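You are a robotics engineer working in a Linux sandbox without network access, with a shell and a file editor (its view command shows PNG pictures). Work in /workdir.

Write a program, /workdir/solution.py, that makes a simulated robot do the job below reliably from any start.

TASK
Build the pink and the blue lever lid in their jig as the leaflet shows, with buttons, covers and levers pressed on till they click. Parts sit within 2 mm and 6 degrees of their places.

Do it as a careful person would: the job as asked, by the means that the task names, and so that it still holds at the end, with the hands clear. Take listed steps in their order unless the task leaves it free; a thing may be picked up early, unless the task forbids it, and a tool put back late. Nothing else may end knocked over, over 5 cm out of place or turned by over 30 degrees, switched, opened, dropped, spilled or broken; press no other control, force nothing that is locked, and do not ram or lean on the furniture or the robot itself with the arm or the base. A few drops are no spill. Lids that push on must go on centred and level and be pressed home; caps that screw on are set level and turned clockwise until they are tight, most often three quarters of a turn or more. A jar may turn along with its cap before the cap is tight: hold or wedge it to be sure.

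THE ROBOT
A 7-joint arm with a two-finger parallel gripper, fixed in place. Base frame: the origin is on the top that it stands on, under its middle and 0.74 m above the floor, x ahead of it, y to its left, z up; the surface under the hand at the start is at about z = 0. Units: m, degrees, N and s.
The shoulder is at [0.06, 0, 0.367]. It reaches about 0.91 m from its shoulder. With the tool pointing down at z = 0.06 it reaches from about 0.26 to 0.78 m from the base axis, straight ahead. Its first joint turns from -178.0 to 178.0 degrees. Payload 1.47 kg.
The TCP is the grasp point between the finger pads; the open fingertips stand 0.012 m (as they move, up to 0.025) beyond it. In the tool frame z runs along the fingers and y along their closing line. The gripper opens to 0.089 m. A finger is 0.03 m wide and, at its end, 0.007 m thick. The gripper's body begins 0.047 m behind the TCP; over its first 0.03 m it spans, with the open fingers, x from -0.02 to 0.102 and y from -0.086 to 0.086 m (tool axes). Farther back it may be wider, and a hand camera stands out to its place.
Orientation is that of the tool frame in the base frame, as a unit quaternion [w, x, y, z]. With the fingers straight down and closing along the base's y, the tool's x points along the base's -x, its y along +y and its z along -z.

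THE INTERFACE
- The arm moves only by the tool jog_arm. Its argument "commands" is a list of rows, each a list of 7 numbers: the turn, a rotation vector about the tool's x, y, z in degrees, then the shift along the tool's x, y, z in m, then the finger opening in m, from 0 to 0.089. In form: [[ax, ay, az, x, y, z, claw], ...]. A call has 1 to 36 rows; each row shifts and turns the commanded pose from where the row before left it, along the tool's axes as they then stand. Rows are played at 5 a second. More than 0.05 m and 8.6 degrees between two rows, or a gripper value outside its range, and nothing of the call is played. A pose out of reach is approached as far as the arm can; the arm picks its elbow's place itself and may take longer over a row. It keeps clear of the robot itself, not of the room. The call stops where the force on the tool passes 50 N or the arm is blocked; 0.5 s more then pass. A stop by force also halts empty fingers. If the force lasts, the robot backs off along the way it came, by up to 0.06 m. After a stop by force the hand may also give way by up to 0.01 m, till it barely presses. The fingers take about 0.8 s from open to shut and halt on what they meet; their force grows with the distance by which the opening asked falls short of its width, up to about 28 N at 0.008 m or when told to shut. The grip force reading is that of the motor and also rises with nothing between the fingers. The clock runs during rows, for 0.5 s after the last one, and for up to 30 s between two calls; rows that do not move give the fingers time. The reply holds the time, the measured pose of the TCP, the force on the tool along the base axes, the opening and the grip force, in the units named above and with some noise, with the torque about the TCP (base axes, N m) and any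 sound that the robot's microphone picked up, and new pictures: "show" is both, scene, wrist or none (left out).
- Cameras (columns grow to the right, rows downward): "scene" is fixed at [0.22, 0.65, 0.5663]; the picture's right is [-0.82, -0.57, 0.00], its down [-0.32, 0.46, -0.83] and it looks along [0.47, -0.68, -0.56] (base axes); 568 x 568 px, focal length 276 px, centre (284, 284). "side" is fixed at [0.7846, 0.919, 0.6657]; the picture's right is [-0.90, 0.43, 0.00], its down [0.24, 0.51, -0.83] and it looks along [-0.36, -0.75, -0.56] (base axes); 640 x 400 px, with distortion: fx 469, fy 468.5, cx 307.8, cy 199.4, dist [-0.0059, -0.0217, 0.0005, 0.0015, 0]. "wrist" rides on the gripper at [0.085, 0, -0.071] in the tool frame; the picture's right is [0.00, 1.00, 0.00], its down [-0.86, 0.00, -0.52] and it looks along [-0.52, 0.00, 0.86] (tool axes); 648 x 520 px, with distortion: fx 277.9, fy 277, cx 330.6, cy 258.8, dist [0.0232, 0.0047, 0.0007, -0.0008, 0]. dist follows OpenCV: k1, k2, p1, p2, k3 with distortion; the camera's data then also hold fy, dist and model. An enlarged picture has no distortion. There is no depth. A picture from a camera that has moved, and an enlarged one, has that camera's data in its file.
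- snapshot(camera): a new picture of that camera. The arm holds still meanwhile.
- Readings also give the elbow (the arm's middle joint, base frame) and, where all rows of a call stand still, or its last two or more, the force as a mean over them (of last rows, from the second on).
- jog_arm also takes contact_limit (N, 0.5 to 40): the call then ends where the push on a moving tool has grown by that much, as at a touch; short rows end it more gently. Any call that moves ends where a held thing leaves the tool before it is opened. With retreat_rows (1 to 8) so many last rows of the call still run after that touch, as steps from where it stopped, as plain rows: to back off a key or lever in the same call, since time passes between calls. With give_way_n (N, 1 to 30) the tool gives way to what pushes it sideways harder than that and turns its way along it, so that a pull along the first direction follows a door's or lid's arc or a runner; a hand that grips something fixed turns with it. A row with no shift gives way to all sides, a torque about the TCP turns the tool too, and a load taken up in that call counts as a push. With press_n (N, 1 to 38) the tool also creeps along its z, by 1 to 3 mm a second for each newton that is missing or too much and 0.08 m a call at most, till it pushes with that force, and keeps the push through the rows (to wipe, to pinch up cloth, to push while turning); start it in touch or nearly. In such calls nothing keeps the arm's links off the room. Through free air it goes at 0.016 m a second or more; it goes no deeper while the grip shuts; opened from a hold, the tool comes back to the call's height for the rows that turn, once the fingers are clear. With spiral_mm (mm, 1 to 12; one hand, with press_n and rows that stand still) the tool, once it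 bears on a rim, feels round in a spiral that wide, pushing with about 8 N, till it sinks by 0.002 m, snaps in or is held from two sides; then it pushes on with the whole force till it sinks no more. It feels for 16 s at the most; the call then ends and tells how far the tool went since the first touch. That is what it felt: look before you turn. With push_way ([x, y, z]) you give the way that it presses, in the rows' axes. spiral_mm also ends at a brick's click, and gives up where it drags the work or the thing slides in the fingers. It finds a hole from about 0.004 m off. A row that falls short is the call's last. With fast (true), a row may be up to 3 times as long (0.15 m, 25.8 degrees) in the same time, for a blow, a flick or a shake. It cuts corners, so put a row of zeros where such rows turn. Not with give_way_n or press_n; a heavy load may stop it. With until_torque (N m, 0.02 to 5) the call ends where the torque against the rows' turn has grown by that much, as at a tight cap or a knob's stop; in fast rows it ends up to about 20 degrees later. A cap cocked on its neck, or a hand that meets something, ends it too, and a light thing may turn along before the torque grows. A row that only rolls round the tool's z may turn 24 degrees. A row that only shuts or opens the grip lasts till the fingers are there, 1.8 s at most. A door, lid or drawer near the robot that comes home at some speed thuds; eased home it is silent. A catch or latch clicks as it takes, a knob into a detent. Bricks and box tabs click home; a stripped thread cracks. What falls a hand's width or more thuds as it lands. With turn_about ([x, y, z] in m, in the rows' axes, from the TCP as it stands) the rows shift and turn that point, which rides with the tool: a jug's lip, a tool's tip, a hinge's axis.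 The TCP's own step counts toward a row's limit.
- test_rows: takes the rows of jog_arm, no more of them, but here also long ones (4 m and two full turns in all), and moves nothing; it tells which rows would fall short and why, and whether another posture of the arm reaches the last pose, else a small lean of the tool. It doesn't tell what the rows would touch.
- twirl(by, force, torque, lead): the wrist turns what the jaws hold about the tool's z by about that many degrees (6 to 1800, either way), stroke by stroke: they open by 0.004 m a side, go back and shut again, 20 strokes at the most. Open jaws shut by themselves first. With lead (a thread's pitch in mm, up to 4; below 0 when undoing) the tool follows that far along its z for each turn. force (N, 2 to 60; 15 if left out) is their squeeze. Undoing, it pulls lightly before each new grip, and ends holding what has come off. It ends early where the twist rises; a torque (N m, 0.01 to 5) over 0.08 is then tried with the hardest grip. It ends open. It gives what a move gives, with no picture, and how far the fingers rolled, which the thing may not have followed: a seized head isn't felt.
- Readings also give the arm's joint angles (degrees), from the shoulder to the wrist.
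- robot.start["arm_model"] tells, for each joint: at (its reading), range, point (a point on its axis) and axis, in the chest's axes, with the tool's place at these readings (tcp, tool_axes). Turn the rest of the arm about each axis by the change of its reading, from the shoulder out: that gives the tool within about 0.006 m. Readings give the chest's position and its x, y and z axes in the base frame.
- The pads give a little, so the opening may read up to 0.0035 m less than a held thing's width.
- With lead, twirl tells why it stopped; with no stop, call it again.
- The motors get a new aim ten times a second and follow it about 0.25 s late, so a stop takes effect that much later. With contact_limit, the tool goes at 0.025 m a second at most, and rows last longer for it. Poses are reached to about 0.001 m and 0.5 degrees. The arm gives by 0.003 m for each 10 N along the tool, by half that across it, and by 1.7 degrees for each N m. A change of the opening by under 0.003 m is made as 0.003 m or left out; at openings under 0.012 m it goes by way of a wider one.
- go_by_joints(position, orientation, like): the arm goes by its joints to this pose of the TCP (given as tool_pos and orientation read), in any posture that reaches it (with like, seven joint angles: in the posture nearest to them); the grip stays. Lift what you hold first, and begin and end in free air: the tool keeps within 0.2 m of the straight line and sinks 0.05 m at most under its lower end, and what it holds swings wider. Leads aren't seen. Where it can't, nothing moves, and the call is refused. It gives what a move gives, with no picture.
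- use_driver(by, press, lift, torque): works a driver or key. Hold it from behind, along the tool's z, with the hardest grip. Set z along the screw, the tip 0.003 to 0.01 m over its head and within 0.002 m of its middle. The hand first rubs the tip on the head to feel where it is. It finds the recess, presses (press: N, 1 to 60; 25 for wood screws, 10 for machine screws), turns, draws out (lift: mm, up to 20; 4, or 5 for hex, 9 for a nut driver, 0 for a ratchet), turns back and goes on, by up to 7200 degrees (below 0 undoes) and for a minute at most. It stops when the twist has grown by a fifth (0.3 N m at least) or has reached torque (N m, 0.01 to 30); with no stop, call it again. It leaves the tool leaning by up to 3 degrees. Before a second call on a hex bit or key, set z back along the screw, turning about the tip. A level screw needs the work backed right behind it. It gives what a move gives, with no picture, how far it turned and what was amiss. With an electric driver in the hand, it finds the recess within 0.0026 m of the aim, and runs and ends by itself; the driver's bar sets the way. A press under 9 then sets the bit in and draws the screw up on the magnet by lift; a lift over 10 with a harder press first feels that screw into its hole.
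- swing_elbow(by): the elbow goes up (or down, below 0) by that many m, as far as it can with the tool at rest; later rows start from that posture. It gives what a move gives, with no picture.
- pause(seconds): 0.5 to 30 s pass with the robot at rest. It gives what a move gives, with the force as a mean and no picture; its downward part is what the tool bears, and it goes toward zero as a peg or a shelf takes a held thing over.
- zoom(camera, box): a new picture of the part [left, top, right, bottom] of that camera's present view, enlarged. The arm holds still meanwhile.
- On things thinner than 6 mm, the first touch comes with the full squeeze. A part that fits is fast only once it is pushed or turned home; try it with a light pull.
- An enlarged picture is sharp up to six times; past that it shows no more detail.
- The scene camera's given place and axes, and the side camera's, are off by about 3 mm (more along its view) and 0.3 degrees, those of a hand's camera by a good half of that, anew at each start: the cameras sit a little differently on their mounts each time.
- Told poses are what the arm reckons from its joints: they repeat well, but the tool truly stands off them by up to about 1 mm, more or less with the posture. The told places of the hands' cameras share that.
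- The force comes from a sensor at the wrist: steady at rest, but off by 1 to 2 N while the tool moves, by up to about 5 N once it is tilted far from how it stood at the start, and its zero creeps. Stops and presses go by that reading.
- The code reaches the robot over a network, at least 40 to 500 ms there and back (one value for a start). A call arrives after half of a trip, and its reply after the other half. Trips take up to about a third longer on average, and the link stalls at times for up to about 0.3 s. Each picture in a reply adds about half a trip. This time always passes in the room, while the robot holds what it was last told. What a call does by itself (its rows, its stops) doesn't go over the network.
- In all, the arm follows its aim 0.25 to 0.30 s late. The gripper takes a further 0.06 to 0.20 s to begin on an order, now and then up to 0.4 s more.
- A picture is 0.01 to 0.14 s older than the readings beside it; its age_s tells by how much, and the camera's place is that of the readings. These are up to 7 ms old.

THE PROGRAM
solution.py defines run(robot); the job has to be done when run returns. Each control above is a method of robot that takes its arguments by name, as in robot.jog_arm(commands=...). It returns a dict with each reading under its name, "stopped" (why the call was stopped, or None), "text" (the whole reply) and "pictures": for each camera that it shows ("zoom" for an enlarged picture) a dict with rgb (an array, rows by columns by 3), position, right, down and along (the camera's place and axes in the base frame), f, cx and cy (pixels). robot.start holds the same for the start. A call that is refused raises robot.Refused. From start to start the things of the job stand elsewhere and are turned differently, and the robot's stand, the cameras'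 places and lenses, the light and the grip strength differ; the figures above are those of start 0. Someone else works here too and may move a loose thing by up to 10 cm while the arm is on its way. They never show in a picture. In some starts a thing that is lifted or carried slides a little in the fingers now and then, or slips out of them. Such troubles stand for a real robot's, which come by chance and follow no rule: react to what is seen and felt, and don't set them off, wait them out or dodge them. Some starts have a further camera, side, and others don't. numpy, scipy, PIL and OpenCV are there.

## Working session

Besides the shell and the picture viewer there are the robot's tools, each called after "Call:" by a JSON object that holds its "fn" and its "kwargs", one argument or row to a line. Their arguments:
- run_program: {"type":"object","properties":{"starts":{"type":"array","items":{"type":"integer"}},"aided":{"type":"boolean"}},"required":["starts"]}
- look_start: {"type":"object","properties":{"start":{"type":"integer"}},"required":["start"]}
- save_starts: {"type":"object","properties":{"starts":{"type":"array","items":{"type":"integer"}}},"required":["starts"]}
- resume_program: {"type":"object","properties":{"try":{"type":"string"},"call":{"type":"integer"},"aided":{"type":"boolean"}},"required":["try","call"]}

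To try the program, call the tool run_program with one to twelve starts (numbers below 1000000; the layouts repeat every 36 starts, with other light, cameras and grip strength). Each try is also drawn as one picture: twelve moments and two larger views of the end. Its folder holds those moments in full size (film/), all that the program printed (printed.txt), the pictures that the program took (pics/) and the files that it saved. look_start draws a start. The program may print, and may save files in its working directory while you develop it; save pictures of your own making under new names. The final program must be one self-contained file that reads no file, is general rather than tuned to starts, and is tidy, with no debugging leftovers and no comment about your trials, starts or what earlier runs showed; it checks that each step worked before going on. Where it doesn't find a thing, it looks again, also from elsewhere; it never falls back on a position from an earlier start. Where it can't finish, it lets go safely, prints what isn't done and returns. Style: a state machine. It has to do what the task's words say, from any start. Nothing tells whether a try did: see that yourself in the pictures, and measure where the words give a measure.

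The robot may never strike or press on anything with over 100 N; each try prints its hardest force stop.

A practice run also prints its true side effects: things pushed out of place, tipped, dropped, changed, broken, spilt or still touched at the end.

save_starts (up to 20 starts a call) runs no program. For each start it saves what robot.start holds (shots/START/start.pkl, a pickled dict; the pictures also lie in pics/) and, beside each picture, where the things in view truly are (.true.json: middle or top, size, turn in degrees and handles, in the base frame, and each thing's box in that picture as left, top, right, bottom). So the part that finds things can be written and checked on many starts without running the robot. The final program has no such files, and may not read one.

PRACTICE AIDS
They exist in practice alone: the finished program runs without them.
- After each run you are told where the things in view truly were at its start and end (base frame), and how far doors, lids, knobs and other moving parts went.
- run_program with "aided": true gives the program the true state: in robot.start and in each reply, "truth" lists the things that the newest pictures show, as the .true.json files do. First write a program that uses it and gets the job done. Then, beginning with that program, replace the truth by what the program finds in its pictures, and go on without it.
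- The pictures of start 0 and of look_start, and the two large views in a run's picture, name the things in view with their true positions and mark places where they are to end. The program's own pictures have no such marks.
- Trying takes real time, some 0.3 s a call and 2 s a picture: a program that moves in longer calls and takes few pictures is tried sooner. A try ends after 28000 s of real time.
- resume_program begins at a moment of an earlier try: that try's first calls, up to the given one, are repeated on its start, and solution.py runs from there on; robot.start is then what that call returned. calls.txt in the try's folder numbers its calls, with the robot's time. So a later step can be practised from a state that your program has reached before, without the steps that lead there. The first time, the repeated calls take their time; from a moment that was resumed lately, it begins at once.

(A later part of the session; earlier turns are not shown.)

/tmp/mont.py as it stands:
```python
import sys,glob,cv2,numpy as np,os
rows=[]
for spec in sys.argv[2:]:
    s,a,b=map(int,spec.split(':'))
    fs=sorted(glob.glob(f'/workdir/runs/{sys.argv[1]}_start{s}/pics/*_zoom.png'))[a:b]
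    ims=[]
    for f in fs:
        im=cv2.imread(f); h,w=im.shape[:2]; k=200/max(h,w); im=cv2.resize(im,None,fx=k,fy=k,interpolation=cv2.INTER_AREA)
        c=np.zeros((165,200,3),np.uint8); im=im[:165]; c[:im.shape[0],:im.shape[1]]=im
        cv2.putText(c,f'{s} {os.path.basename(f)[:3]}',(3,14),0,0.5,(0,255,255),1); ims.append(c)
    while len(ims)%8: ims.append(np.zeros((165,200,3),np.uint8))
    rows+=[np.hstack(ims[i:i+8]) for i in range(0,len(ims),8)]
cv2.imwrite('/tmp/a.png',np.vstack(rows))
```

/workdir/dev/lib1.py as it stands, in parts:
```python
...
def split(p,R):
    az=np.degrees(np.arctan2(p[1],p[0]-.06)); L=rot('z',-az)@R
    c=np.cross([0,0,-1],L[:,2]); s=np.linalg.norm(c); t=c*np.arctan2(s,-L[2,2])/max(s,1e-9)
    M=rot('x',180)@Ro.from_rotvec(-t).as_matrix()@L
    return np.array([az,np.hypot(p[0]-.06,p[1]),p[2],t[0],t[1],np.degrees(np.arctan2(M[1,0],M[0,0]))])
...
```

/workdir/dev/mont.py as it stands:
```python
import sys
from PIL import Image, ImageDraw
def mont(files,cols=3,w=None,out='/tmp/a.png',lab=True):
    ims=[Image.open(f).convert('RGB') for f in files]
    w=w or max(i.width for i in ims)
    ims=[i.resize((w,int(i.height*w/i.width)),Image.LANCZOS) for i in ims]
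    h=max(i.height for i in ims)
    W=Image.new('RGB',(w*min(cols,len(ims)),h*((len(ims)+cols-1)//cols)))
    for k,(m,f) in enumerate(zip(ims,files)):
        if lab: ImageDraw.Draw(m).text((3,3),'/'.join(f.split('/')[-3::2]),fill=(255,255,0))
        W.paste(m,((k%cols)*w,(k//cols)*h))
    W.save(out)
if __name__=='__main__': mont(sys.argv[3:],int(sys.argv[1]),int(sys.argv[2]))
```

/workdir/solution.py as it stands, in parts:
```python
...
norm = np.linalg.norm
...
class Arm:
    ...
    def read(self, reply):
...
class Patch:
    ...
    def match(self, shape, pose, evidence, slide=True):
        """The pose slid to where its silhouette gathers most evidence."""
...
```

Call:
{"fn": "run_program", "kwargs": {
  "starts": [197,198,199,200,201,202,203,204,205,206,207,208]
}}

```text
start 197: the program ran to its end; ended at 700 s after 457 calls; force stops 0; side effects: none; picture: runs/098_start197/film.png
truly, at the start (base frame, m): lid valve middle [0.482, -0.105, 0.023], turned -10.0 degrees; valve seal middle [0.708, 0.31, 0.006], turned -27.0 degrees; lid stopper middle [0.503, 0.14, 0.012], turned 99.0 degrees; valve spring middle [0.577, 0.189, 0.008], turned 33.0 degrees; lid valve middle [0.132, -0.381, 0.023], turned -47.0 degrees; valve seal middle [0.406, -0.191, 0.006], turned -34.0 degrees; lid stopper middle [0.553, 0.013, 0.012], turned 57.0 degrees; valve spring middle [0.359, -0.428, 0.008], turned 162.0 degrees; valve button middle [0.647, 0.165, 0.006], turned 46.0 degrees; lid cover middle [0.778, 0.075, 0.014], turned -106.0 degrees; lid lever middle [0.582, 0.106, 0.005], turned 150.0 degrees; valve button middle [0.358, -0.147, 0.006], turned 24.0 degrees; lid cover middle [0.274, -0.2, 0.014], turned -55.0 degrees; lid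 lever middle [0.318, -0.356, 0.005], turned -40.0 degrees; leaflet middle [0.593, -0.225, 0.133], turned -135.0 degrees
truly, at the end (base frame, m): lid valve middle [0.41, 0.036, 0.035], turned -18.0 degrees; valve seal middle [0.332, -0.043, 0.022], turned -57.0 degrees; lid stopper middle [0.41, 0.036, 0.032], turned 69.0 degrees; valve spring middle [0.409, 0.036, 0.041], turned 13.0 degrees; lid valve middle [0.333, -0.043, 0.035], turned 20.0 degrees; valve seal middle [0.41, 0.036, 0.022], turned -4.0 degrees; lid stopper middle [0.332, -0.043, 0.032], turned 42.0 degrees; valve button middle [0.333, -0.043, 0.056], turned 20.0 degrees; lid cover middle [0.411, 0.035, 0.052], turned -46.0 degrees; lid lever middle [0.396, 0.05, 0.063], turned -46.0 degrees; valve button middle [0.41, 0.036, 0.056], turned 58.0 degrees; lid cover middle [0.334, -0.044, 0.052], turned -45.0 degrees; lid lever middle [0.318, -0.029, 0.063], turned -45.0 degrees; leaflet middle [0.593, -0.225, 0.133], turned -135.0 degrees
stopper of the pink lid: it is no longer where it was
lever of the pink lid: a move ended early (the held thing left the tool; the commanded pose is now the measured one)
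Both lids are built.

start 198: the program ran to its end; ended at 664 s after 442 calls; force stops 0; side effects: none; picture: runs/098_start198/film.png
truly, at the start (base frame, m): lid valve middle [0.476, 0.336, 0.023], turned 17.0 degrees; valve seal middle [0.658, 0.326, 0.006], turned -25.0 degrees; lid stopper middle [0.587, 0.096, 0.012], turned -145.0 degrees; valve spring middle [0.575, 0.208, 0.008], turned -110.0 degrees; lid valve middle [0.447, 0.241, 0.023], turned -128.0 degrees; valve seal middle [0.547, -0.029, 0.006], turned -33.0 degrees; lid stopper middle [0.472, -0.069, 0.012], turned 47.0 degrees; valve spring middle [0.446, -0.164, 0.008], turned 129.0 degrees; valve button middle [0.675, 0.246, 0.006], turned 47.0 degrees; lid cover middle [0.686, 0.146, 0.014], turned 108.0 degrees; lid lever middle [0.622, 0.015, 0.005], turned -104.0 degrees; valve button middle [0.405, -0.125, 0.006], turned -115.0 degrees; lid cover middle [0.327, -0.139, 0.014], turned -44.0 degrees; lid lever middle [0.399, -0.054, 0.005], turned -107.0 degrees; leaflet middle [0.682, -0.119, 0.133], turned -134.0 degrees
truly, at the end (base frame, m): lid valve middle [0.438, 0.064, 0.035], turned -6.0 degrees; valve seal middle [0.438, 0.064, 0.022], turned -38.0 degrees; lid stopper middle [0.515, 0.142, 0.032], turned -138.0 degrees; valve spring middle [0.516, 0.142, 0.041], turned -101.0 degrees; lid valve middle [0.516, 0.141, 0.035], turned -141.0 degrees; valve seal middle [0.515, 0.141, 0.022], turned -8.0 degrees; lid stopper middle [0.438, 0.065, 0.032], turned 67.0 degrees; valve spring middle [0.438, 0.064, 0.041], turned 158.0 degrees; valve button middle [0.438, 0.064, 0.056], turned 23.0 degrees; lid cover middle [0.517, 0.14, 0.052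], turned -45.0 degrees; lid lever middle [0.501, 0.155, 0.063], turned -45.0 degrees; valve button middle [0.516, 0.141, 0.056], turned -78.0 degrees; lid cover middle [0.439, 0.063, 0.052], turned -44.0 degrees; lid lever middle [0.424, 0.078, 0.063], turned -44.0 degrees; leaflet middle [0.682, -0.119, 0.133], turned -134.0 degrees
Both lids are built.

start 199: the program ran to its end; ended at 598 s after 449 calls; force stops 0; side effects: none; picture: runs/098_start199/film.png
truly, at the start (base frame, m): lid valve middle [0.549, 0.387, 0.023], turned -91.0 degrees; valve seal middle [0.355, 0.251, 0.006], turned -92.0 degrees; lid stopper middle [0.504, 0.04, 0.012], turned 149.0 degrees; valve spring middle [0.664, 0.34, 0.008], turned -20.0 degrees; lid valve middle [0.289, 0.148, 0.023], turned -31.0 degrees; valve seal middle [0.282, -0.069, 0.006], turned 37.0 degrees; lid stopper middle [0.558, 0.225, 0.012], turned 164.0 degrees; valve spring middle [0.364, -0.057, 0.008], turned -130.0 degrees; valve button middle [0.518, 0.322, 0.006], turned 159.0 degrees; lid cover middle [0.601, 0.117, 0.014], turned -141.0 degrees; lid lever middle [0.629, 0.299, 0.005], turned 92.0 degrees; valve button middle [0.269, -0.352, 0.006], turned 94.0 degrees; lid cover middle [0.471, -0.053, 0.014], turned -34.0 degrees; lid lever middle [0.286, -0.162, 0.005], turned -180.0 degrees
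truly, at the end (base frame, m): lid valve middle [0.332, 0.029, 0.035], turned -129.0 degrees; valve seal middle [0.332, 0.029, 0.022], turned -129.0 degrees; lid stopper middle [0.41, 0.107, 0.032], turned 164.0 degrees; valve spring middle [0.332, 0.028, 0.041], turned -56.0 degrees; lid valve middle [0.41, 0.106, 0.035], turned -44.0 degrees; valve seal middle [0.41, 0.106, 0.022], turned 73.0 degrees; lid stopper middle [0.332, 0.029, 0.032], turned 149.0 degrees; valve spring middle [0.41, 0.106, 0.041], turned -108.0 degrees; valve button middle [0.41, 0.106, 0.056], turned 144.0 degrees; lid cover middle [0.411, 0.105, 0.052], turned -46.0 degrees; lid lever middle [0.396, 0.121, 0.063], turned -46.0 degrees; valve button middle [0.332, 0.029, 0.056], turned 162.0 degrees; lid cover middle [0.333, 0.027, 0.052], turned -44.0 degrees; lid lever middle [0.318, 0.042, 0.063], turned -44.0 degrees; leaflet middle [0.593, -0.155, 0.133], turned -135.0 degrees
cover of the pink lid: the fingers did not close on it
cover of the pink lid: it is no longer where it was
Both lids are built.

start 200: the program ran to its end; ended at 757 s after 492 calls; force stops 0; side effects: none; picture: runs/098_start200/film.png
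truly, at the start (base frame, m): lid valve middle [0.749, 0.262, 0.023], turned -123.0 degrees; valve seal middle [0.455, 0.161, 0.006], turned -52.0 degrees; lid stopper middle [0.198, 0.183, 0.012], turned 169.0 degrees; valve spring middle [0.373, 0.322, 0.008], turned 35.0 degrees; lid valve middle [0.273, -0.148, 0.023], turned -75.0 degrees; valve seal middle [0.138, -0.169, 0.006], turned 28.0 degrees; lid stopper middle [0.372, -0.03, 0.012], turned -57.0 degrees; valve spring middle [0.257, -0.091, 0.008], turned 113.0 degrees; valve button middle [0.534, 0.089, 0.006], turned 165.0 degrees; lid cover middle [0.504, 0.386, 0.014], turned 13.0 degrees; lid lever middle [0.671, 0.132, 0.005], turned -168.0 degrees; valve button middle [0.295, -0.274, 0.006], turned -118.0 degrees; lid cover middle [0.134, -0.344, 0.014], turned -2.0 degrees; lid lever middle [0.19, -0.266, 0.006], turned 142.0 degrees
truly, at the end (base frame, m): lid valve middle [0.262, 0.028, 0.035], turned 170.0 degrees; valve seal middle [0.339, 0.106, 0.022], turned -59.0 degrees; lid stopper middle [0.338, 0.106, 0.032], turned 134.0 degrees; valve spring middle [0.262, 0.027, 0.041], turned -48.0 degrees; lid valve middle [0.339, 0.106, 0.035], turned -22.0 degrees; valve seal middle [0.262, 0.028, 0.022], turned 101.0 degrees; lid stopper middle [0.262, 0.027, 0.032], turned -22.0 degrees; valve spring middle [0.339, 0.105, 0.041], turned 152.0 degrees; valve button middle [0.339, 0.106, 0.056], turned 170.0 degrees; lid cover middle [0.34, 0.104, 0.052], turned -45.0 degrees; lid lever middle [0.325, 0.119, 0.063], turned -45.0 degrees; valve button middle [0.262, 0.028, 0.056], turned -28.0 degrees; lid cover middle [0.263, 0.026, 0.052], turned -44.0 degrees; lid lever middle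 [0.248, 0.04, 0.063], turned -43.0 degrees; leaflet middle [0.519, -0.142, 0.133], turned -133.0 degrees
Both lids are built.

start 201: the program ran to its end; ended at 813 s after 513 calls; force stops 0; side effects: none; picture: runs/098_start201/film.png
truly, at the start (base frame, m): lid valve middle [0.673, 0.221, 0.023], turned -179.0 degrees; valve seal middle [0.487, 0.244, 0.006], turned 24.0 degrees; lid stopper middle [0.353, 0.213, 0.012], turned 71.0 degrees; valve spring middle [0.629, 0.023, 0.008], turned -28.0 degrees; lid valve middle [0.104, -0.372, 0.023], turned -117.0 degrees; valve seal middle [0.234, -0.368, 0.006], turned -96.0 degrees; lid stopper middle [0.245, -0.251, 0.012], turned -56.0 degrees; valve button middle [0.546, 0.124, 0.006], turned 7.0 degrees; lid cover middle [0.549, 0.022, 0.014], turned 42.0 degrees; lid lever middle [0.496, 0.095, 0.005], turned 33.0 degrees; valve button middle [0.165, -0.425, 0.006], turned 28.0 degrees; lid cover middle [0.337, -0.12, 0.014], turned -10.0 degrees; lid lever middle [0.251, -0.143, 0.005], turned -51.0 degrees; leaflet middle [0.522, -0.225, 0.133], turned -135.0 degrees
truly, at the end (base frame, m): lid valve middle [0.262, -0.042, 0.035], turned -29.0 degrees; valve seal middle [0.34, 0.036, 0.022], turned -4.0 degrees; lid stopper middle [0.34, 0.036, 0.032], turned 45.0 degrees; valve spring middle [0.34, 0.036, 0.041], turned -21.0 degrees; lid valve middle [0.34, 0.036, 0.035], turned -27.0 degrees; valve seal middle [0.262, -0.042, 0.022], turned -91.0 degrees; lid stopper middle [0.262, -0.042, 0.032], turned -19.0 degrees; valve button middle [0.34, 0.036, 0.056], turned -4.0 degrees; lid cover middle [0.341, 0.035, 0.052], turned -45.0 degrees; lid lever middle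 [0.326, 0.05, 0.063], turned -45.0 degrees; valve button middle [0.262, -0.042, 0.056], turned -166.0 degrees; lid cover middle [0.263, -0.044, 0.052], turned -45.0 degrees; lid lever middle [0.248, -0.028, 0.063], turned -45.0 degrees; leaflet middle [0.522, -0.225, 0.133], turned -135.0 degrees
Both lids are built.

start 202: the program ran to its end; ended at 684 s after 471 calls; force stops 0; side effects: none; picture: runs/098_start202/film.png
truly, at the start (base frame, m): lid valve middle [0.844, 0.113, 0.023], turned -45.0 degrees; valve seal middle [0.514, 0.427, 0.006], turned 21.0 degrees; lid stopper middle [0.593, 0.114, 0.012], turned -89.0 degrees; valve spring middle [0.564, -0.003, 0.008], turned -132.0 degrees; lid valve middle [0.375, -0.238, 0.023], turned 153.0 degrees; valve seal middle [0.231, -0.017, 0.006], turned -17.0 degrees; lid stopper middle [0.53, 0.042, 0.012], turned -33.0 degrees; valve spring middle [0.344, -0.018, 0.008], turned -21.0 degrees; valve button middle [0.483, 0.308, 0.006], turned 95.0 degrees; lid cover middle [0.738, 0.437, 0.014], turned 138.0 degrees; lid lever middle [0.658, 0.312, 0.005], turned -156.0 degrees; lid cover middle [0.462, -0.037, 0.014], turned -6.0 degrees; lid lever middle [0.331, 0.055, 0.005], turned -45.0 degrees
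truly, at the end (base frame, m): lid valve middle [0.403, 0.1, 0.035], turned -86.0 degrees; valve seal middle [0.403, 0.099, 0.022], turned -8.0 degrees; lid stopper middle [0.481, 0.177, 0.032], turned -74.0 degrees; valve spring middle [0.403, 0.099, 0.041], turned -111.0 degrees; lid valve middle [0.481, 0.177, 0.035], turned -153.0 degrees; valve seal middle [0.481, 0.177, 0.022], turned 16.0 degrees; lid stopper middle [0.403, 0.099, 0.032], turned -18.0 degrees; valve spring middle [0.481, 0.177, 0.041], turned -5.0 degrees; valve button middle [0.481, 0.177, 0.056], turned 81.0 degrees; lid cover middle [0.482, 0.176, 0.052], turned -45.0 degrees; lid lever middle [0.467, 0.191, 0.063], turned -45.0 degrees; lid cover middle [0.405, 0.098, 0.052], turned -44.0 degrees; lid lever middle [0.389, 0.113, 0.063], turned -44.0 degrees; leaflet middle [0.665, -0.086, 0.133], turned -135.0 degrees
Both lids are built.

start 203: the program ran to its end; ended at 1106 s after 753 calls; force stops 0; side effects: none; picture: runs/098_start203/film.png
truly, at the start (base frame, m): lid valve middle [0.505, 0.128, 0.023], turned 26.0 degrees; valve seal middle [0.416, 0.317, 0.006], turned 9.0 degrees; lid stopper middle [0.414, 0.197, 0.012], turned -63.0 degrees; valve spring middle [0.594, 0.085, 0.008], turned -151.0 degrees; lid valve middle [0.3, -0.065, 0.023], turned -110.0 degrees; valve seal middle [0.286, -0.156, 0.006], turned -88.0 degrees; lid stopper middle [0.385, -0.038, 0.012], turned -59.0 degrees; valve spring middle [0.243, -0.099, 0.008], turned 173.0 degrees; valve button middle [0.632, 0.227, 0.006], turned -70.0 degrees; lid cover middle [0.449, 0.018, 0.014], turned -132.0 degrees; lid lever middle [0.361, 0.025, 0.005], turned -127.0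 degrees; valve button middle [0.21, -0.375, 0.006], turned 122.0 degrees; lid cover middle [0.184, -0.196, 0.014], turned 69.0 degrees; lid lever middle [0.169, -0.11, 0.005], turned -121.0 degrees
truly, at the end (base frame, m): lid valve middle [0.227, -0.007, 0.035], turned -65.0 degrees; valve seal middle [0.227, -0.007, 0.022], turned -39.0 degrees; lid stopper middle [0.304, 0.071, 0.032], turned -79.0 degrees; valve spring middle [0.227, -0.007, 0.041], turned -135.0 degrees; lid valve middle [0.304, 0.071, 0.035], turned -75.0 degrees; valve seal middle [0.304, 0.071, 0.022], turned -27.0 degrees; lid stopper middle [0.226, -0.007, 0.032], turned -57.0 degrees; valve spring middle [0.304, 0.071, 0.041], turned -144.0 degrees; valve button middle [0.227, -0.007, 0.056], turned -137.0 degrees; lid cover middle [0.305, 0.07, 0.052], turned -46.0 degrees; lid lever middle [0.29, 0.085, 0.063], turned -46.0 degrees; valve button middle [0.304, 0.071, 0.056], turned -147.0 degrees; lid cover middle [0.228, -0.009, 0.052], turned -46.0 degrees; lid lever middle [0.213, 0.007, 0.063], turned -46.0 degrees; leaflet middle [0.492, -0.172, 0.133], turned -136.0 degrees
button of the blue lid: it does not go in
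lever of the blue lid: a move ended early (stopped in row 6: the held thing left the tool; the commanded pose is now the measured one)
lever of the blue lid: it is no longer where it was
Both lids are built.

start 204: the program ran to its end; ended at 749 s after 494 calls; force stops 0; side effects: none; picture: runs/098_start204/film.png
truly, at the start (base frame, m): lid valve middle [0.666, 0.307, 0.023], turned 13.0 degrees; valve seal middle [0.492, 0.18, 0.006], turned -71.0 degrees; lid stopper middle [0.268, -0.041, 0.012], turned -160.0 degrees; valve spring middle [0.54, 0.154, 0.008], turned 5.0 degrees; lid valve middle [0.354, -0.076, 0.023], turned -81.0 degrees; valve seal middle [0.155, -0.112, 0.006], turned 57.0 degrees; lid stopper middle [0.41, 0.041, 0.012], turned -142.0 degrees; valve spring middle [0.307, -0.126, 0.008], turned 126.0 degrees; valve button middle [0.463, 0.385, 0.006], turned 107.0 degrees; lid cover middle [0.767, 0.232, 0.014], turned -26.0 degrees; lid lever middle [0.548, 0.382, 0.005], turned 141.0 degrees; valve button middle [0.202, 0.026, 0.006], turned -148.0 degrees; lid cover middle [0.308, -0.251, 0.014], turned -99.0 degrees; lid lever middle [0.239, -0.315, 0.005], turned -80.0 degrees; leaflet middle [0.558, -0.119, 0.133], turned -135.0 degrees
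truly, at the end (base frame, m): lid valve middle [0.298, 0.064, 0.035], turned -6.0 degrees; valve seal middle [0.375, 0.142, 0.022], turned -66.0 degrees; lid stopper middle [0.374, 0.142, 0.032], turned -126.0 degrees; valve spring middle [0.374, 0.141, 0.041], turned 15.0 degrees; lid valve middle [0.375, 0.142, 0.035], turned -45.0 degrees; valve seal middle [0.298, 0.064, 0.022], turned 165.0 degrees; lid stopper middle [0.297, 0.064, 0.032], turned -138.0 degrees; valve spring middle [0.298, 0.064, 0.041], turned 175.0 degrees; valve button middle [0.298, 0.064, 0.056], turned 79.0 degrees; lid cover middle [0.376, 0.14, 0.052], turned -46.0 degrees; lid lever middle [0.361, 0.155, 0.063], turned -45.0 degrees; valve button middle [0.375, 0.142, 0.056], turned 161.0 degrees; lid cover middle [0.299, 0.063, 0.052], turned -44.0 degrees; lid lever middle [0.283, 0.078, 0.063], turned -44.0 degrees; leaflet middle [0.558, -0.119, 0.133], turned -135.0 degrees
cover of the pink lid: it is no longer where it was
Both lids are built.

start 205: the program ran to its end; ended at 661 s after 461 calls; force stops 0; side effects: none; picture: runs/098_start205/film.png
truly, at the start (base frame, m): lid valve middle [0.543, 0.263, 0.023], turned -163.0 degrees; valve seal middle [0.514, 0.005, 0.006], turned 139.0 degrees; lid stopper middle [0.432, -0.11, 0.012], turned -120.0 degrees; valve spring middle [0.833, 0.085, 0.008], turned -44.0 degrees; lid valve middle [0.228, 0.013, 0.023], turned 55.0 degrees; valve seal middle [0.28, -0.196, 0.006], turned 50.0 degrees; lid stopper middle [0.355, -0.152, 0.012], turned -68.0 degrees; valve spring middle [0.355, -0.234, 0.008], turned 3.0 degrees; valve button middle [0.507, -0.05, 0.006], turned 78.0 degrees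; lid cover middle [0.491, 0.174, 0.014], turned -128.0 degrees; lid lever middle [0.488, 0.044, 0.006], turned 133.0 degrees; valve button middle [0.228, -0.054, 0.006], turned -4.0 degrees; lid cover middle [0.206, -0.219, 0.014], turned 49.0 degrees; lid lever middle [0.245, -0.391, 0.005], turned 137.0 degrees
truly, at the end (base frame, m): lid valve middle [0.41, 0.036, 0.035], turned 174.0 degrees; valve seal middle [0.41, 0.036, 0.022], turned 144.0 degrees; lid stopper middle [0.41, 0.035, 0.032], turned -95.0 degrees; valve spring middle [0.333, -0.042, 0.041], turned -107.0 degrees; lid valve middle [0.333, -0.042, 0.035], turned 20.0 degrees; valve seal middle [0.333, -0.042, 0.022], turned 85.0 degrees; lid stopper middle [0.332, -0.042, 0.032], turned -54.0 degrees; valve spring middle [0.409, 0.035, 0.041], turned 58.0 degrees; lid cover middle [0.411, 0.034, 0.052], turned -44.0 degrees; lid lever middle [0.395, 0.049, 0.063], turned -44.0 degrees; valve button middle [0.333, -0.042, 0.056], turned 10.0 degrees; lid cover middle [0.334, -0.043, 0.052], turned -45.0 degrees; lid lever middle [0.319, -0.028, 0.063], turned -45.0 degrees; leaflet middle [0.605, -0.218, 0.133], turned -135.0 degrees
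valve of the pink lid: it is no longer where it was
Both lids are built.

start 206: the program ran to its end; ended at 615 s after 454 calls; force stops 0; side effects: none; picture: runs/098_start206/film.png
truly, at the start (base frame, m): lid valve middle [0.554, 0.076, 0.023], turned -26.0 degrees; valve seal middle [0.469, 0.263, 0.006], turned -107.0 degrees; lid stopper middle [0.637, 0.38, 0.012], turned 57.0 degrees; valve spring middle [0.526, 0.209, 0.008], turned -62.0 degrees; lid valve middle [0.486, -0.052, 0.023], turned 104.0 degrees; valve seal middle [0.217, -0.107, 0.006], turned -104.0 degrees; lid stopper middle [0.637, 0.124, 0.012], turned 17.0 degrees; valve spring middle [0.462, 0.001, 0.008], turned -100.0 degrees; valve button middle [0.634, 0.261, 0.006], turned 144.0 degrees; lid cover middle [0.754, 0.284, 0.014], turned -13.0 degrees; lid lever middle [0.543, 0.005, 0.005], turned -59.0 degrees; valve button middle [0.256, -0.164, 0.006], turned 76.0 degrees; lid cover middle [0.368, -0.112, 0.014], turned -44.0 degrees; lid lever middle [0.376, -0.235, 0.005], turned 73.0 degrees; leaflet middle [0.628, -0.119, 0.133], turned -135.0 degrees
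truly, at the end (base frame, m): lid valve middle [0.445, 0.142, 0.035], turned -9.0 degrees; valve seal middle [0.445, 0.142, 0.022], turned -121.0 degrees; lid stopper middle [0.446, 0.142, 0.032], turned 43.0 degrees; valve spring middle [0.367, 0.064, 0.041], turned -82.0 degrees; lid valve middle [0.368, 0.064, 0.035], turned 117.0 degrees; valve seal middle [0.368, 0.064, 0.022], turned -61.0 degrees; lid stopper middle [0.367, 0.064, 0.032], turned 9.0 degrees; valve spring middle [0.446, 0.142, 0.041], turned -81.0 degrees; valve button middle [0.445, 0.142, 0.056], turned 137.0 degrees; lid cover middle [0.447, 0.141, 0.052], turned -44.0 degrees; lid lever middle [0.432, 0.156, 0.063], turned -44.0 degrees; valve button middle [0.368, 0.064, 0.056], turned 130.0 degrees; lid cover middle [0.369, 0.063, 0.052], turned -45.0 degrees; lid lever middle [0.353, 0.078, 0.063], turned -45.0 degrees; leaflet middle [0.628, -0.119, 0.133], turned -135.0 degrees
Both lids are built.

start 207: the program ran to its end; ended at 991 s after 624 calls; force stops 0; side effects: none; picture: runs/098_start207/film.png
truly, at the start (base frame, m): lid valve middle [0.432, -0.284, 0.023], turned 20.0 degrees; valve seal middle [0.328, 0.094, 0.006], turned 121.0 degrees; lid stopper middle [0.231, -0.05, 0.012], turned -4.0 degrees; valve spring middle [0.368, 0.163, 0.008], turned 0.0 degrees; lid valve middle [0.378, -0.222, 0.023], turned 21.0 degrees; valve seal middle [0.305, -0.392, 0.006], turned 107.0 degrees; lid stopper middle [0.222, -0.398, 0.012], turned -169.0 degrees; valve spring middle [0.431, -0.18, 0.008], turned 172.0 degrees; valve button middle [0.397, -0.046, 0.006], turned 18.0 degrees; lid cover middle [0.17, 0.13, 0.014], turned 40.0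 degrees; lid lever middle [0.336, -0.057, 0.005], turned 24.0 degrees; valve button middle [0.379, -0.392, 0.006], turned -52.0 degrees; lid cover middle [0.311, -0.47, 0.014], turned -86.0 degrees; lid lever middle [0.445, -0.597, 0.005], turned 124.0 degrees; leaflet middle [0.579, -0.24, 0.133], turned -90.0 degrees
truly, at the end (base frame, m): lid valve middle [0.265, -0.294, 0.035], turned 0.0 degrees; valve seal middle [0.265, -0.294, 0.022], turned 51.0 degrees; lid stopper middle [0.265, -0.185, 0.032], turned -24.0 degrees; valve spring middle [0.266, -0.295, 0.041], turned -87.0 degrees; lid valve middle [0.265, -0.185, 0.035], turned 18.0 degrees; valve seal middle [0.265, -0.185, 0.022], turned 129.0 degrees; lid stopper middle [0.265, -0.295, 0.032], turned -159.0 degrees; valve spring middle [0.265, -0.185, 0.041], turned 146.0 degrees; valve button middle [0.265, -0.294, 0.056], turned -31.0 degrees; lid cover middle [0.092, 0.123, 0.014], turned 37.0 degrees; lid lever middle [0.336, -0.057, 0.005], turned 24.0 degrees; valve button middle [0.265, -0.185, 0.056], turned -36.0 degrees; lid cover middle [0.311, -0.47, 0.014], turned -86.0 degrees; lid lever middle [0.445, -0.597, 0.005], turned 124.0 degrees
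cover of the pink lid: the fingers did not close on it
cover of the pink lid: it is no longer where it was
cover of the pink lid: the hand cannot get at it
cover of the pink lid: it is nowhere to be seen
cover of the pink lid: it is nowhere to be seen
Not done: cover of the pink lid, cover of the blue lid, lever of the pink lid, lever of the blue lid

start 208: the program ran to its end; ended at 689 s after 506 calls; force stops 0; side effects: none; picture: runs/098_start208/film.png
truly, at the start (base frame, m): lid valve middle [0.602, 0.258, 0.023], turned 46.0 degrees; valve seal middle [0.598, 0.144, 0.006], turned 113.0 degrees; lid stopper middle [0.556, 0.201, 0.012], turned -138.0 degrees; valve spring middle [0.674, 0.337, 0.008], turned -130.0 degrees; lid valve middle [0.269, -0.058, 0.023], turned -47.0 degrees; valve seal middle [0.158, -0.06, 0.006], turned -133.0 degrees; lid stopper middle [0.373, -0.098, 0.012], turned -105.0 degrees; valve spring middle [0.262, 0.074, 0.008], turned -44.0 degrees; valve button middle [0.595, 0.419, 0.006], turned 11.0 degrees; lid cover middle [0.441, 0.293, 0.014], turned -171.0 degrees; lid lever middle [0.5, 0.111, 0.005], turned -125.0 degrees; lid cover middle [0.452, -0.02, 0.014], turned 108.0 degrees; lid lever middle [0.3, -0.191, 0.005], turned 98.0 degrees
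truly, at the end (base frame, m): lid valve middle [0.332, 0.029, 0.035], turned 21.0 degrees; valve seal middle [0.41, 0.106, 0.022], turned 114.0 degrees; lid stopper middle [0.41, 0.106, 0.032], turned -148.0 degrees; valve spring middle [0.332, 0.029, 0.041], turned -142.0 degrees; lid valve middle [0.411, 0.106, 0.035], turned -16.0 degrees; valve seal middle [0.332, 0.029, 0.022], turned 144.0 degrees; lid stopper middle [0.332, 0.029, 0.032], turned -82.0 degrees; valve spring middle [0.411, 0.106, 0.041], turned -37.0 degrees; valve button middle [0.332, 0.029, 0.056], turned -27.0 degrees; lid cover middle [0.411, 0.105, 0.052], turned -45.0 degrees; lid lever middle [0.396, 0.12, 0.063], turned -45.0 degrees; lid cover middle [0.334, 0.028, 0.052], turned -46.0 degrees; lid lever middle [0.319, 0.043, 0.063], turned -46.0 degrees; leaflet middle [0.603, -0.13, 0.133], turned -135.0 degrees
valve of the blue lid: it is no longer where it was
Both lids are built.
```

```bash
cd /workdir/dev; cmp ../solution.py final_098.py && echo final; cat > moves.py <<'EOF'
import re,glob,numpy as np,os
rows=[];n=0
for r in sorted(glob.glob('/workdir/runs/*_start*')):
    k=int(os.path.basename(r)[:3])
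    if k<36 or not os.path.exists(r+'/log.txt') or not glob.glob(r+'/st/000_*'): continue
    L=open(r+'/log.txt').read().split('\n'); n+=1
    last=None;pending=None;slip=False
    for l in L:
        m=re.match(r'plan (\w+) \[([^\]]*)\]',l)
        if m:
            p=np.array(m.group(2).split(),float)
            if pending is not None and pending[0]==m.group(1):
                d=np.linalg.norm(p[:2]-pending[1][:2])
                rows.append((os.path.basename(r),m.group(1),pending[1][:2],p[:2],d,pending[2])); pending=None
            last=(m.group(1),p)
        if l.startswith('grasped') and float(l.split()[1])>2: slip=True
        if l.startswith('STATE next_step'): slip=False;pending=None
        if 'TROUBLE it is no longer' in l and last and not slip and pending is None: pending=(*last,slip)
print(n,'runs',len(rows),'moves')
d=np.array([r[4] for r in rows]); print(np.sort(d).round().astype(int))
from collections import Counter
print(Counter(r[1] for r in rows))
print('radii after',np.sort([np.linalg.norm(r[3]) for r in rows if r[4]<110]).round().astype(int))
EOF
python3 moves.py; python3 /tmp/mont.py 098 207:-40:-1 >/dev/null; cat x_drag.py | head -40
```

```text
final
177 runs 44 moves
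[  1  51  52  56  60  61  63  65  70  72  72  76  76  79  79  80  81  81
  85  87  87  94  95  97  99  99 264 280 309 350 379 381 422 422 443 457
 465 476 476 524 526 604 651 663]
Counter({'seal': 13, 'valve': 12, 'spring': 7, 'cover': 5, 'button': 4, 'stopper': 3})
radii after [160 220 275 280 312 322 325 394 395 409 430 433 435 458 488 525 559 569
 572 589 613 643 703 721 758 807]
DRAGGED = set()
_choose, _product = Job.choose, product
def choose(self):
    key = (self.stage.part, self.colour)
    if key in DRAGGED or not self.candidates():
        return _choose(self)
    DRAGGED.add(key)
    tilts = ((0, 20, 35, 45), (35, 45, 20, 0), (45, 35, 20, 0), (20, 35, 0, 45))[(len(DRAGGED) + int(self.jig.middle[0])) % 4]
    globals()['product'] = lambda *a: _product(*[tilts if type(x) is tuple and x == (0, 20, 35, 45) else x for x in a])
    self.part = self.candidates()[0]
    note('DRAGTEST', key, tilts[0], show(self.part.pose))
    return self.drag
Job.choose = choose
```

View /tmp/a.png

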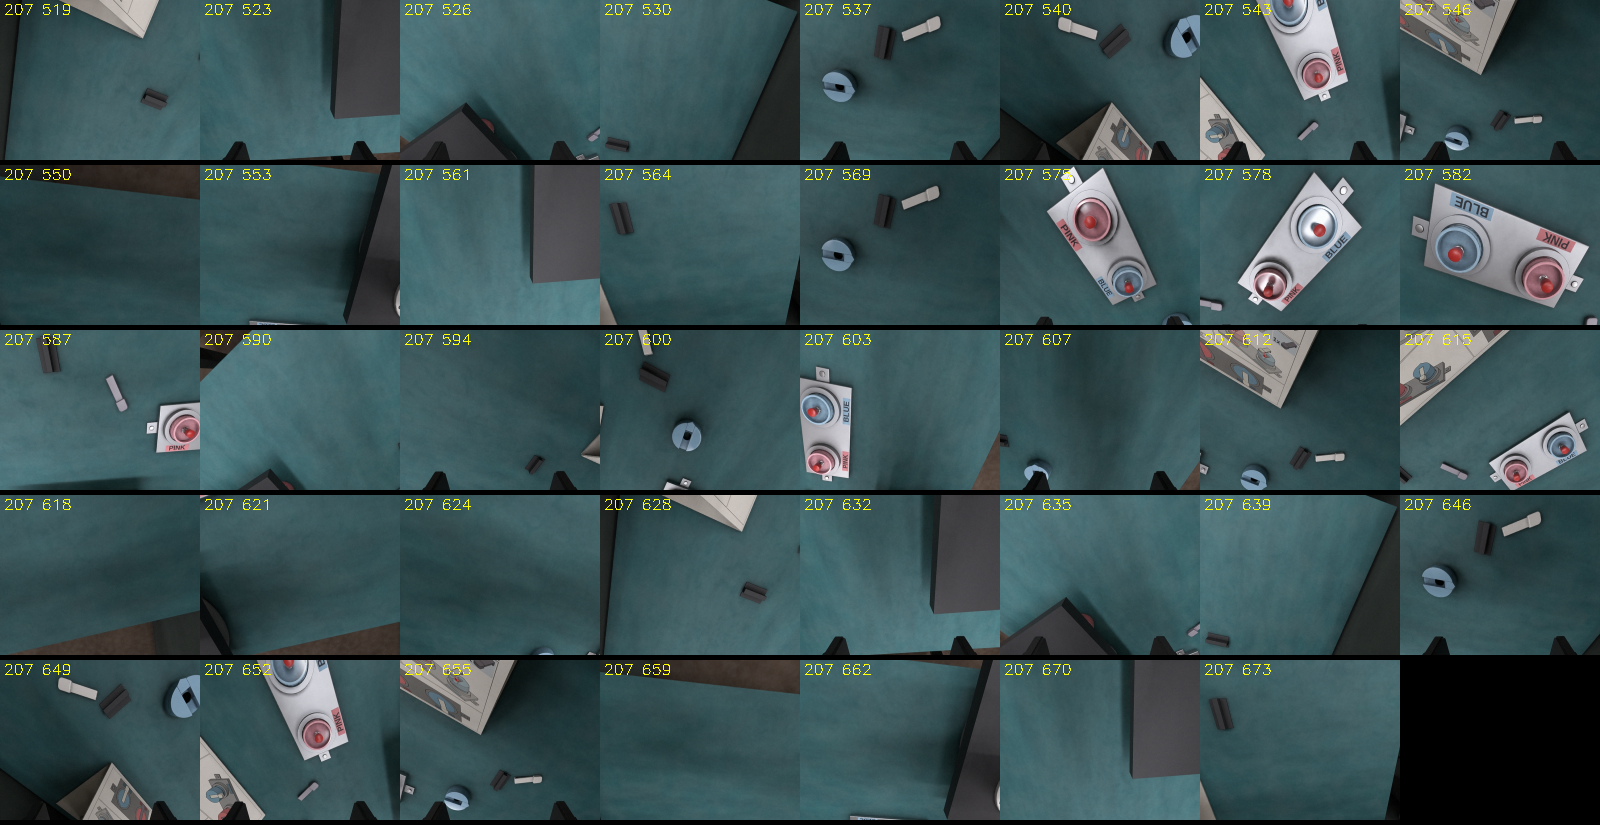

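```bash
cd /workdir; cmp solution.py dev/final_098.py && echo same; cat /tmp/mont.py; for s in 197 201 202 205 208; do echo $s; ls runs/098_start$s/pics/*.png | wc -l; cat runs/098_start$s/printed.txt | tail -8; done
```

```text
same
import sys,glob,cv2,numpy as np,os
rows=[]
for spec in sys.argv[2:]:
    s,a,b=map(int,spec.split(':'))
    fs=sorted(glob.glob(f'/workdir/runs/{sys.argv[1]}_start{s}/pics/*_zoom.png'))[a:b]
    ims=[]
    for f in fs:
        im=cv2.imread(f); h,w=im.shape[:2]; k=200/max(h,w); im=cv2.resize(im,None,fx=k,fy=k,interpolation=cv2.INTER_AREA)
        c=np.zeros((165,200,3),np.uint8); im=im[:165]; c[:im.shape[0],:im.shape[1]]=im
        cv2.putText(c,f'{s} {os.path.basename(f)[:3]}',(3,14),0,0.5,(0,255,255),1); ims.append(c)
    while len(ims)%8: ims.append(np.zeros((165,200,3),np.uint8))
    rows+=[np.hstack(ims[i:i+8]) for i in range(0,len(ims),8)]
cv2.imwrite('/tmp/a.png',np.vstack(rows))
197
72
stopper of the pink lid: it is no longer where it was
lever of the pink lid: a move ended early (the held thing left the tool; the commanded pose is now the measured one)
Both lids are built.
201
80
Both lids are built.
202
72
Both lids are built.
205
71
valve of the pink lid: it is no longer where it was
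Both lids are built.
208
77
valve of the blue lid: it is no longer where it was
Both lids are built.
```

```bash
cd /workdir; python3 /tmp/mont.py 098 197:-36:-20 202:-28:-12 205:-28:-12 208:-28:-12; python3 -c "
import cv2; im=cv2.imread('/tmp/a.png'); print(im.shape)"
```

```text
(1320, 1600, 3)
```

View /tmp/a.png

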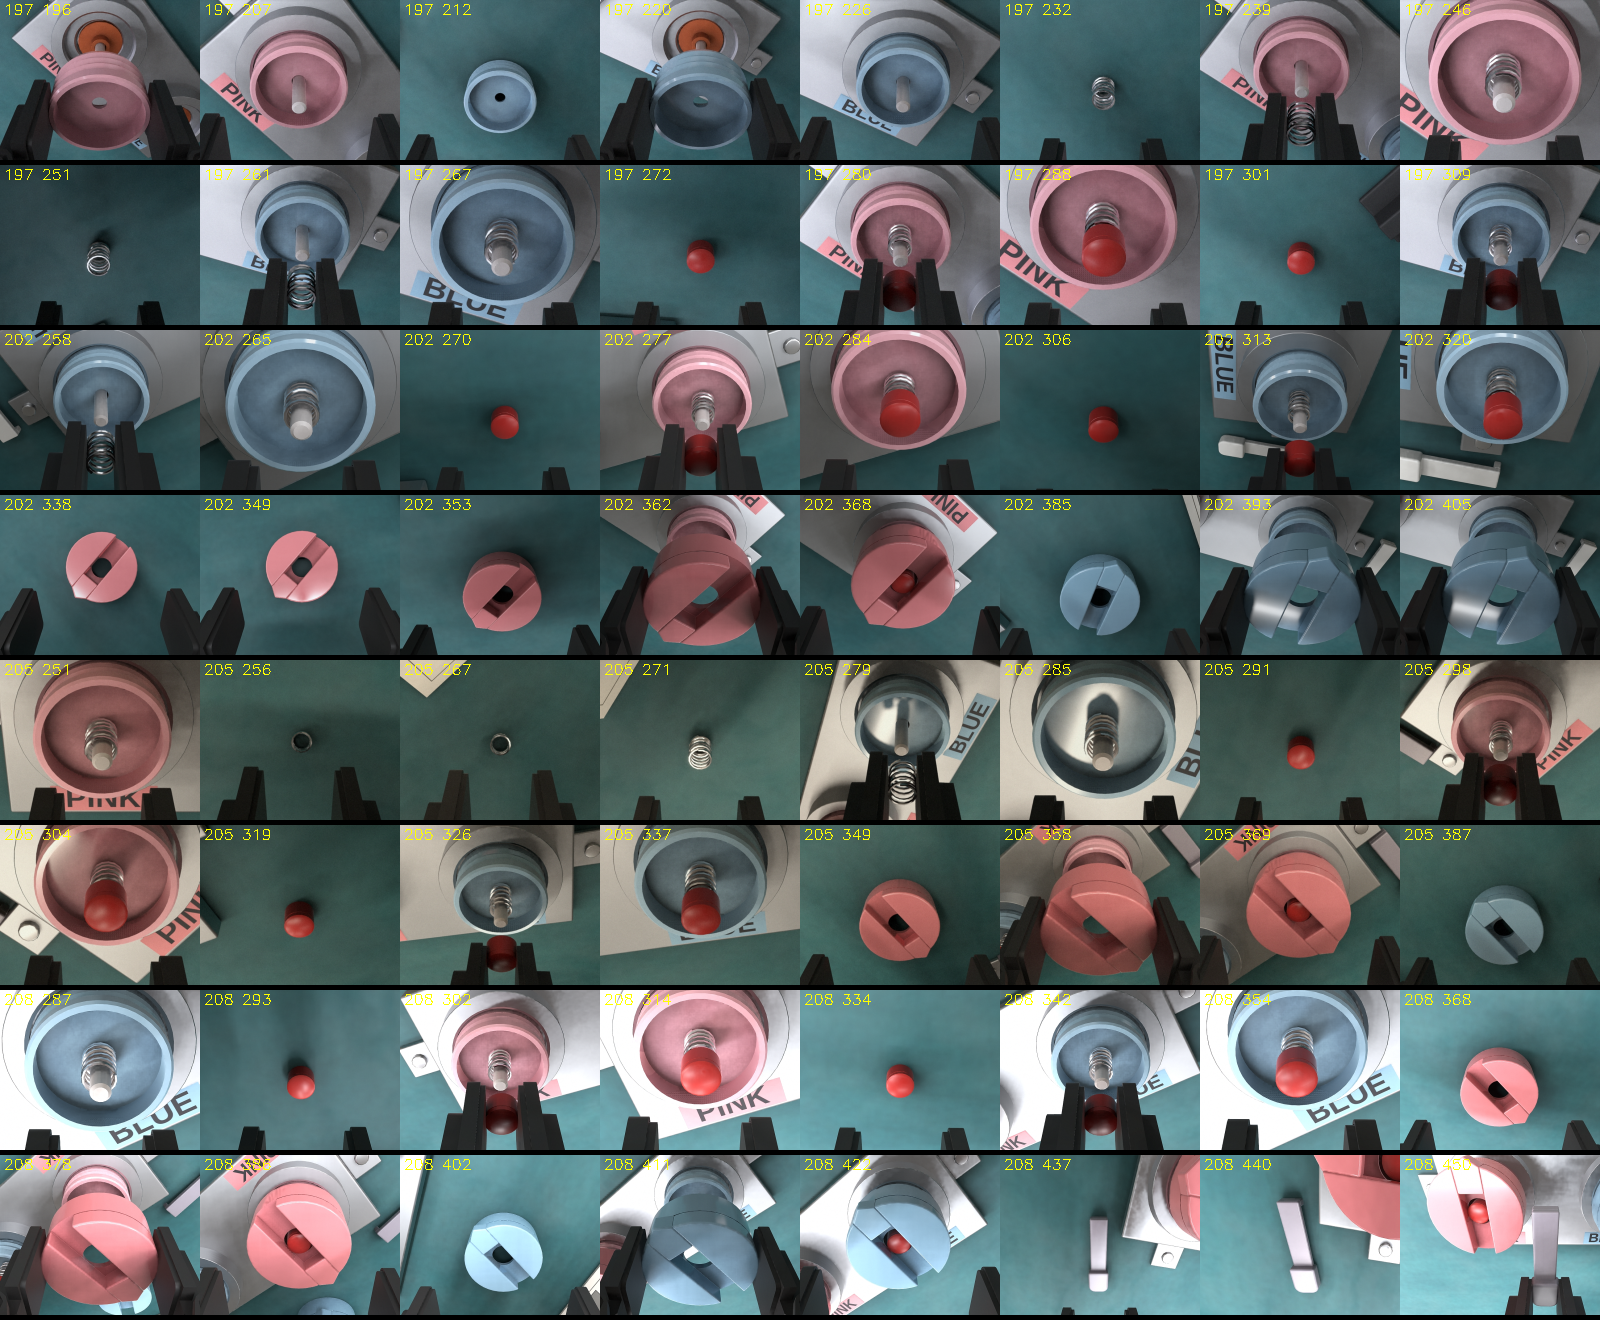

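```bash
cd /workdir; python3 /tmp/mont.py 098 201:-36:-20
```

```text
(no output)
```

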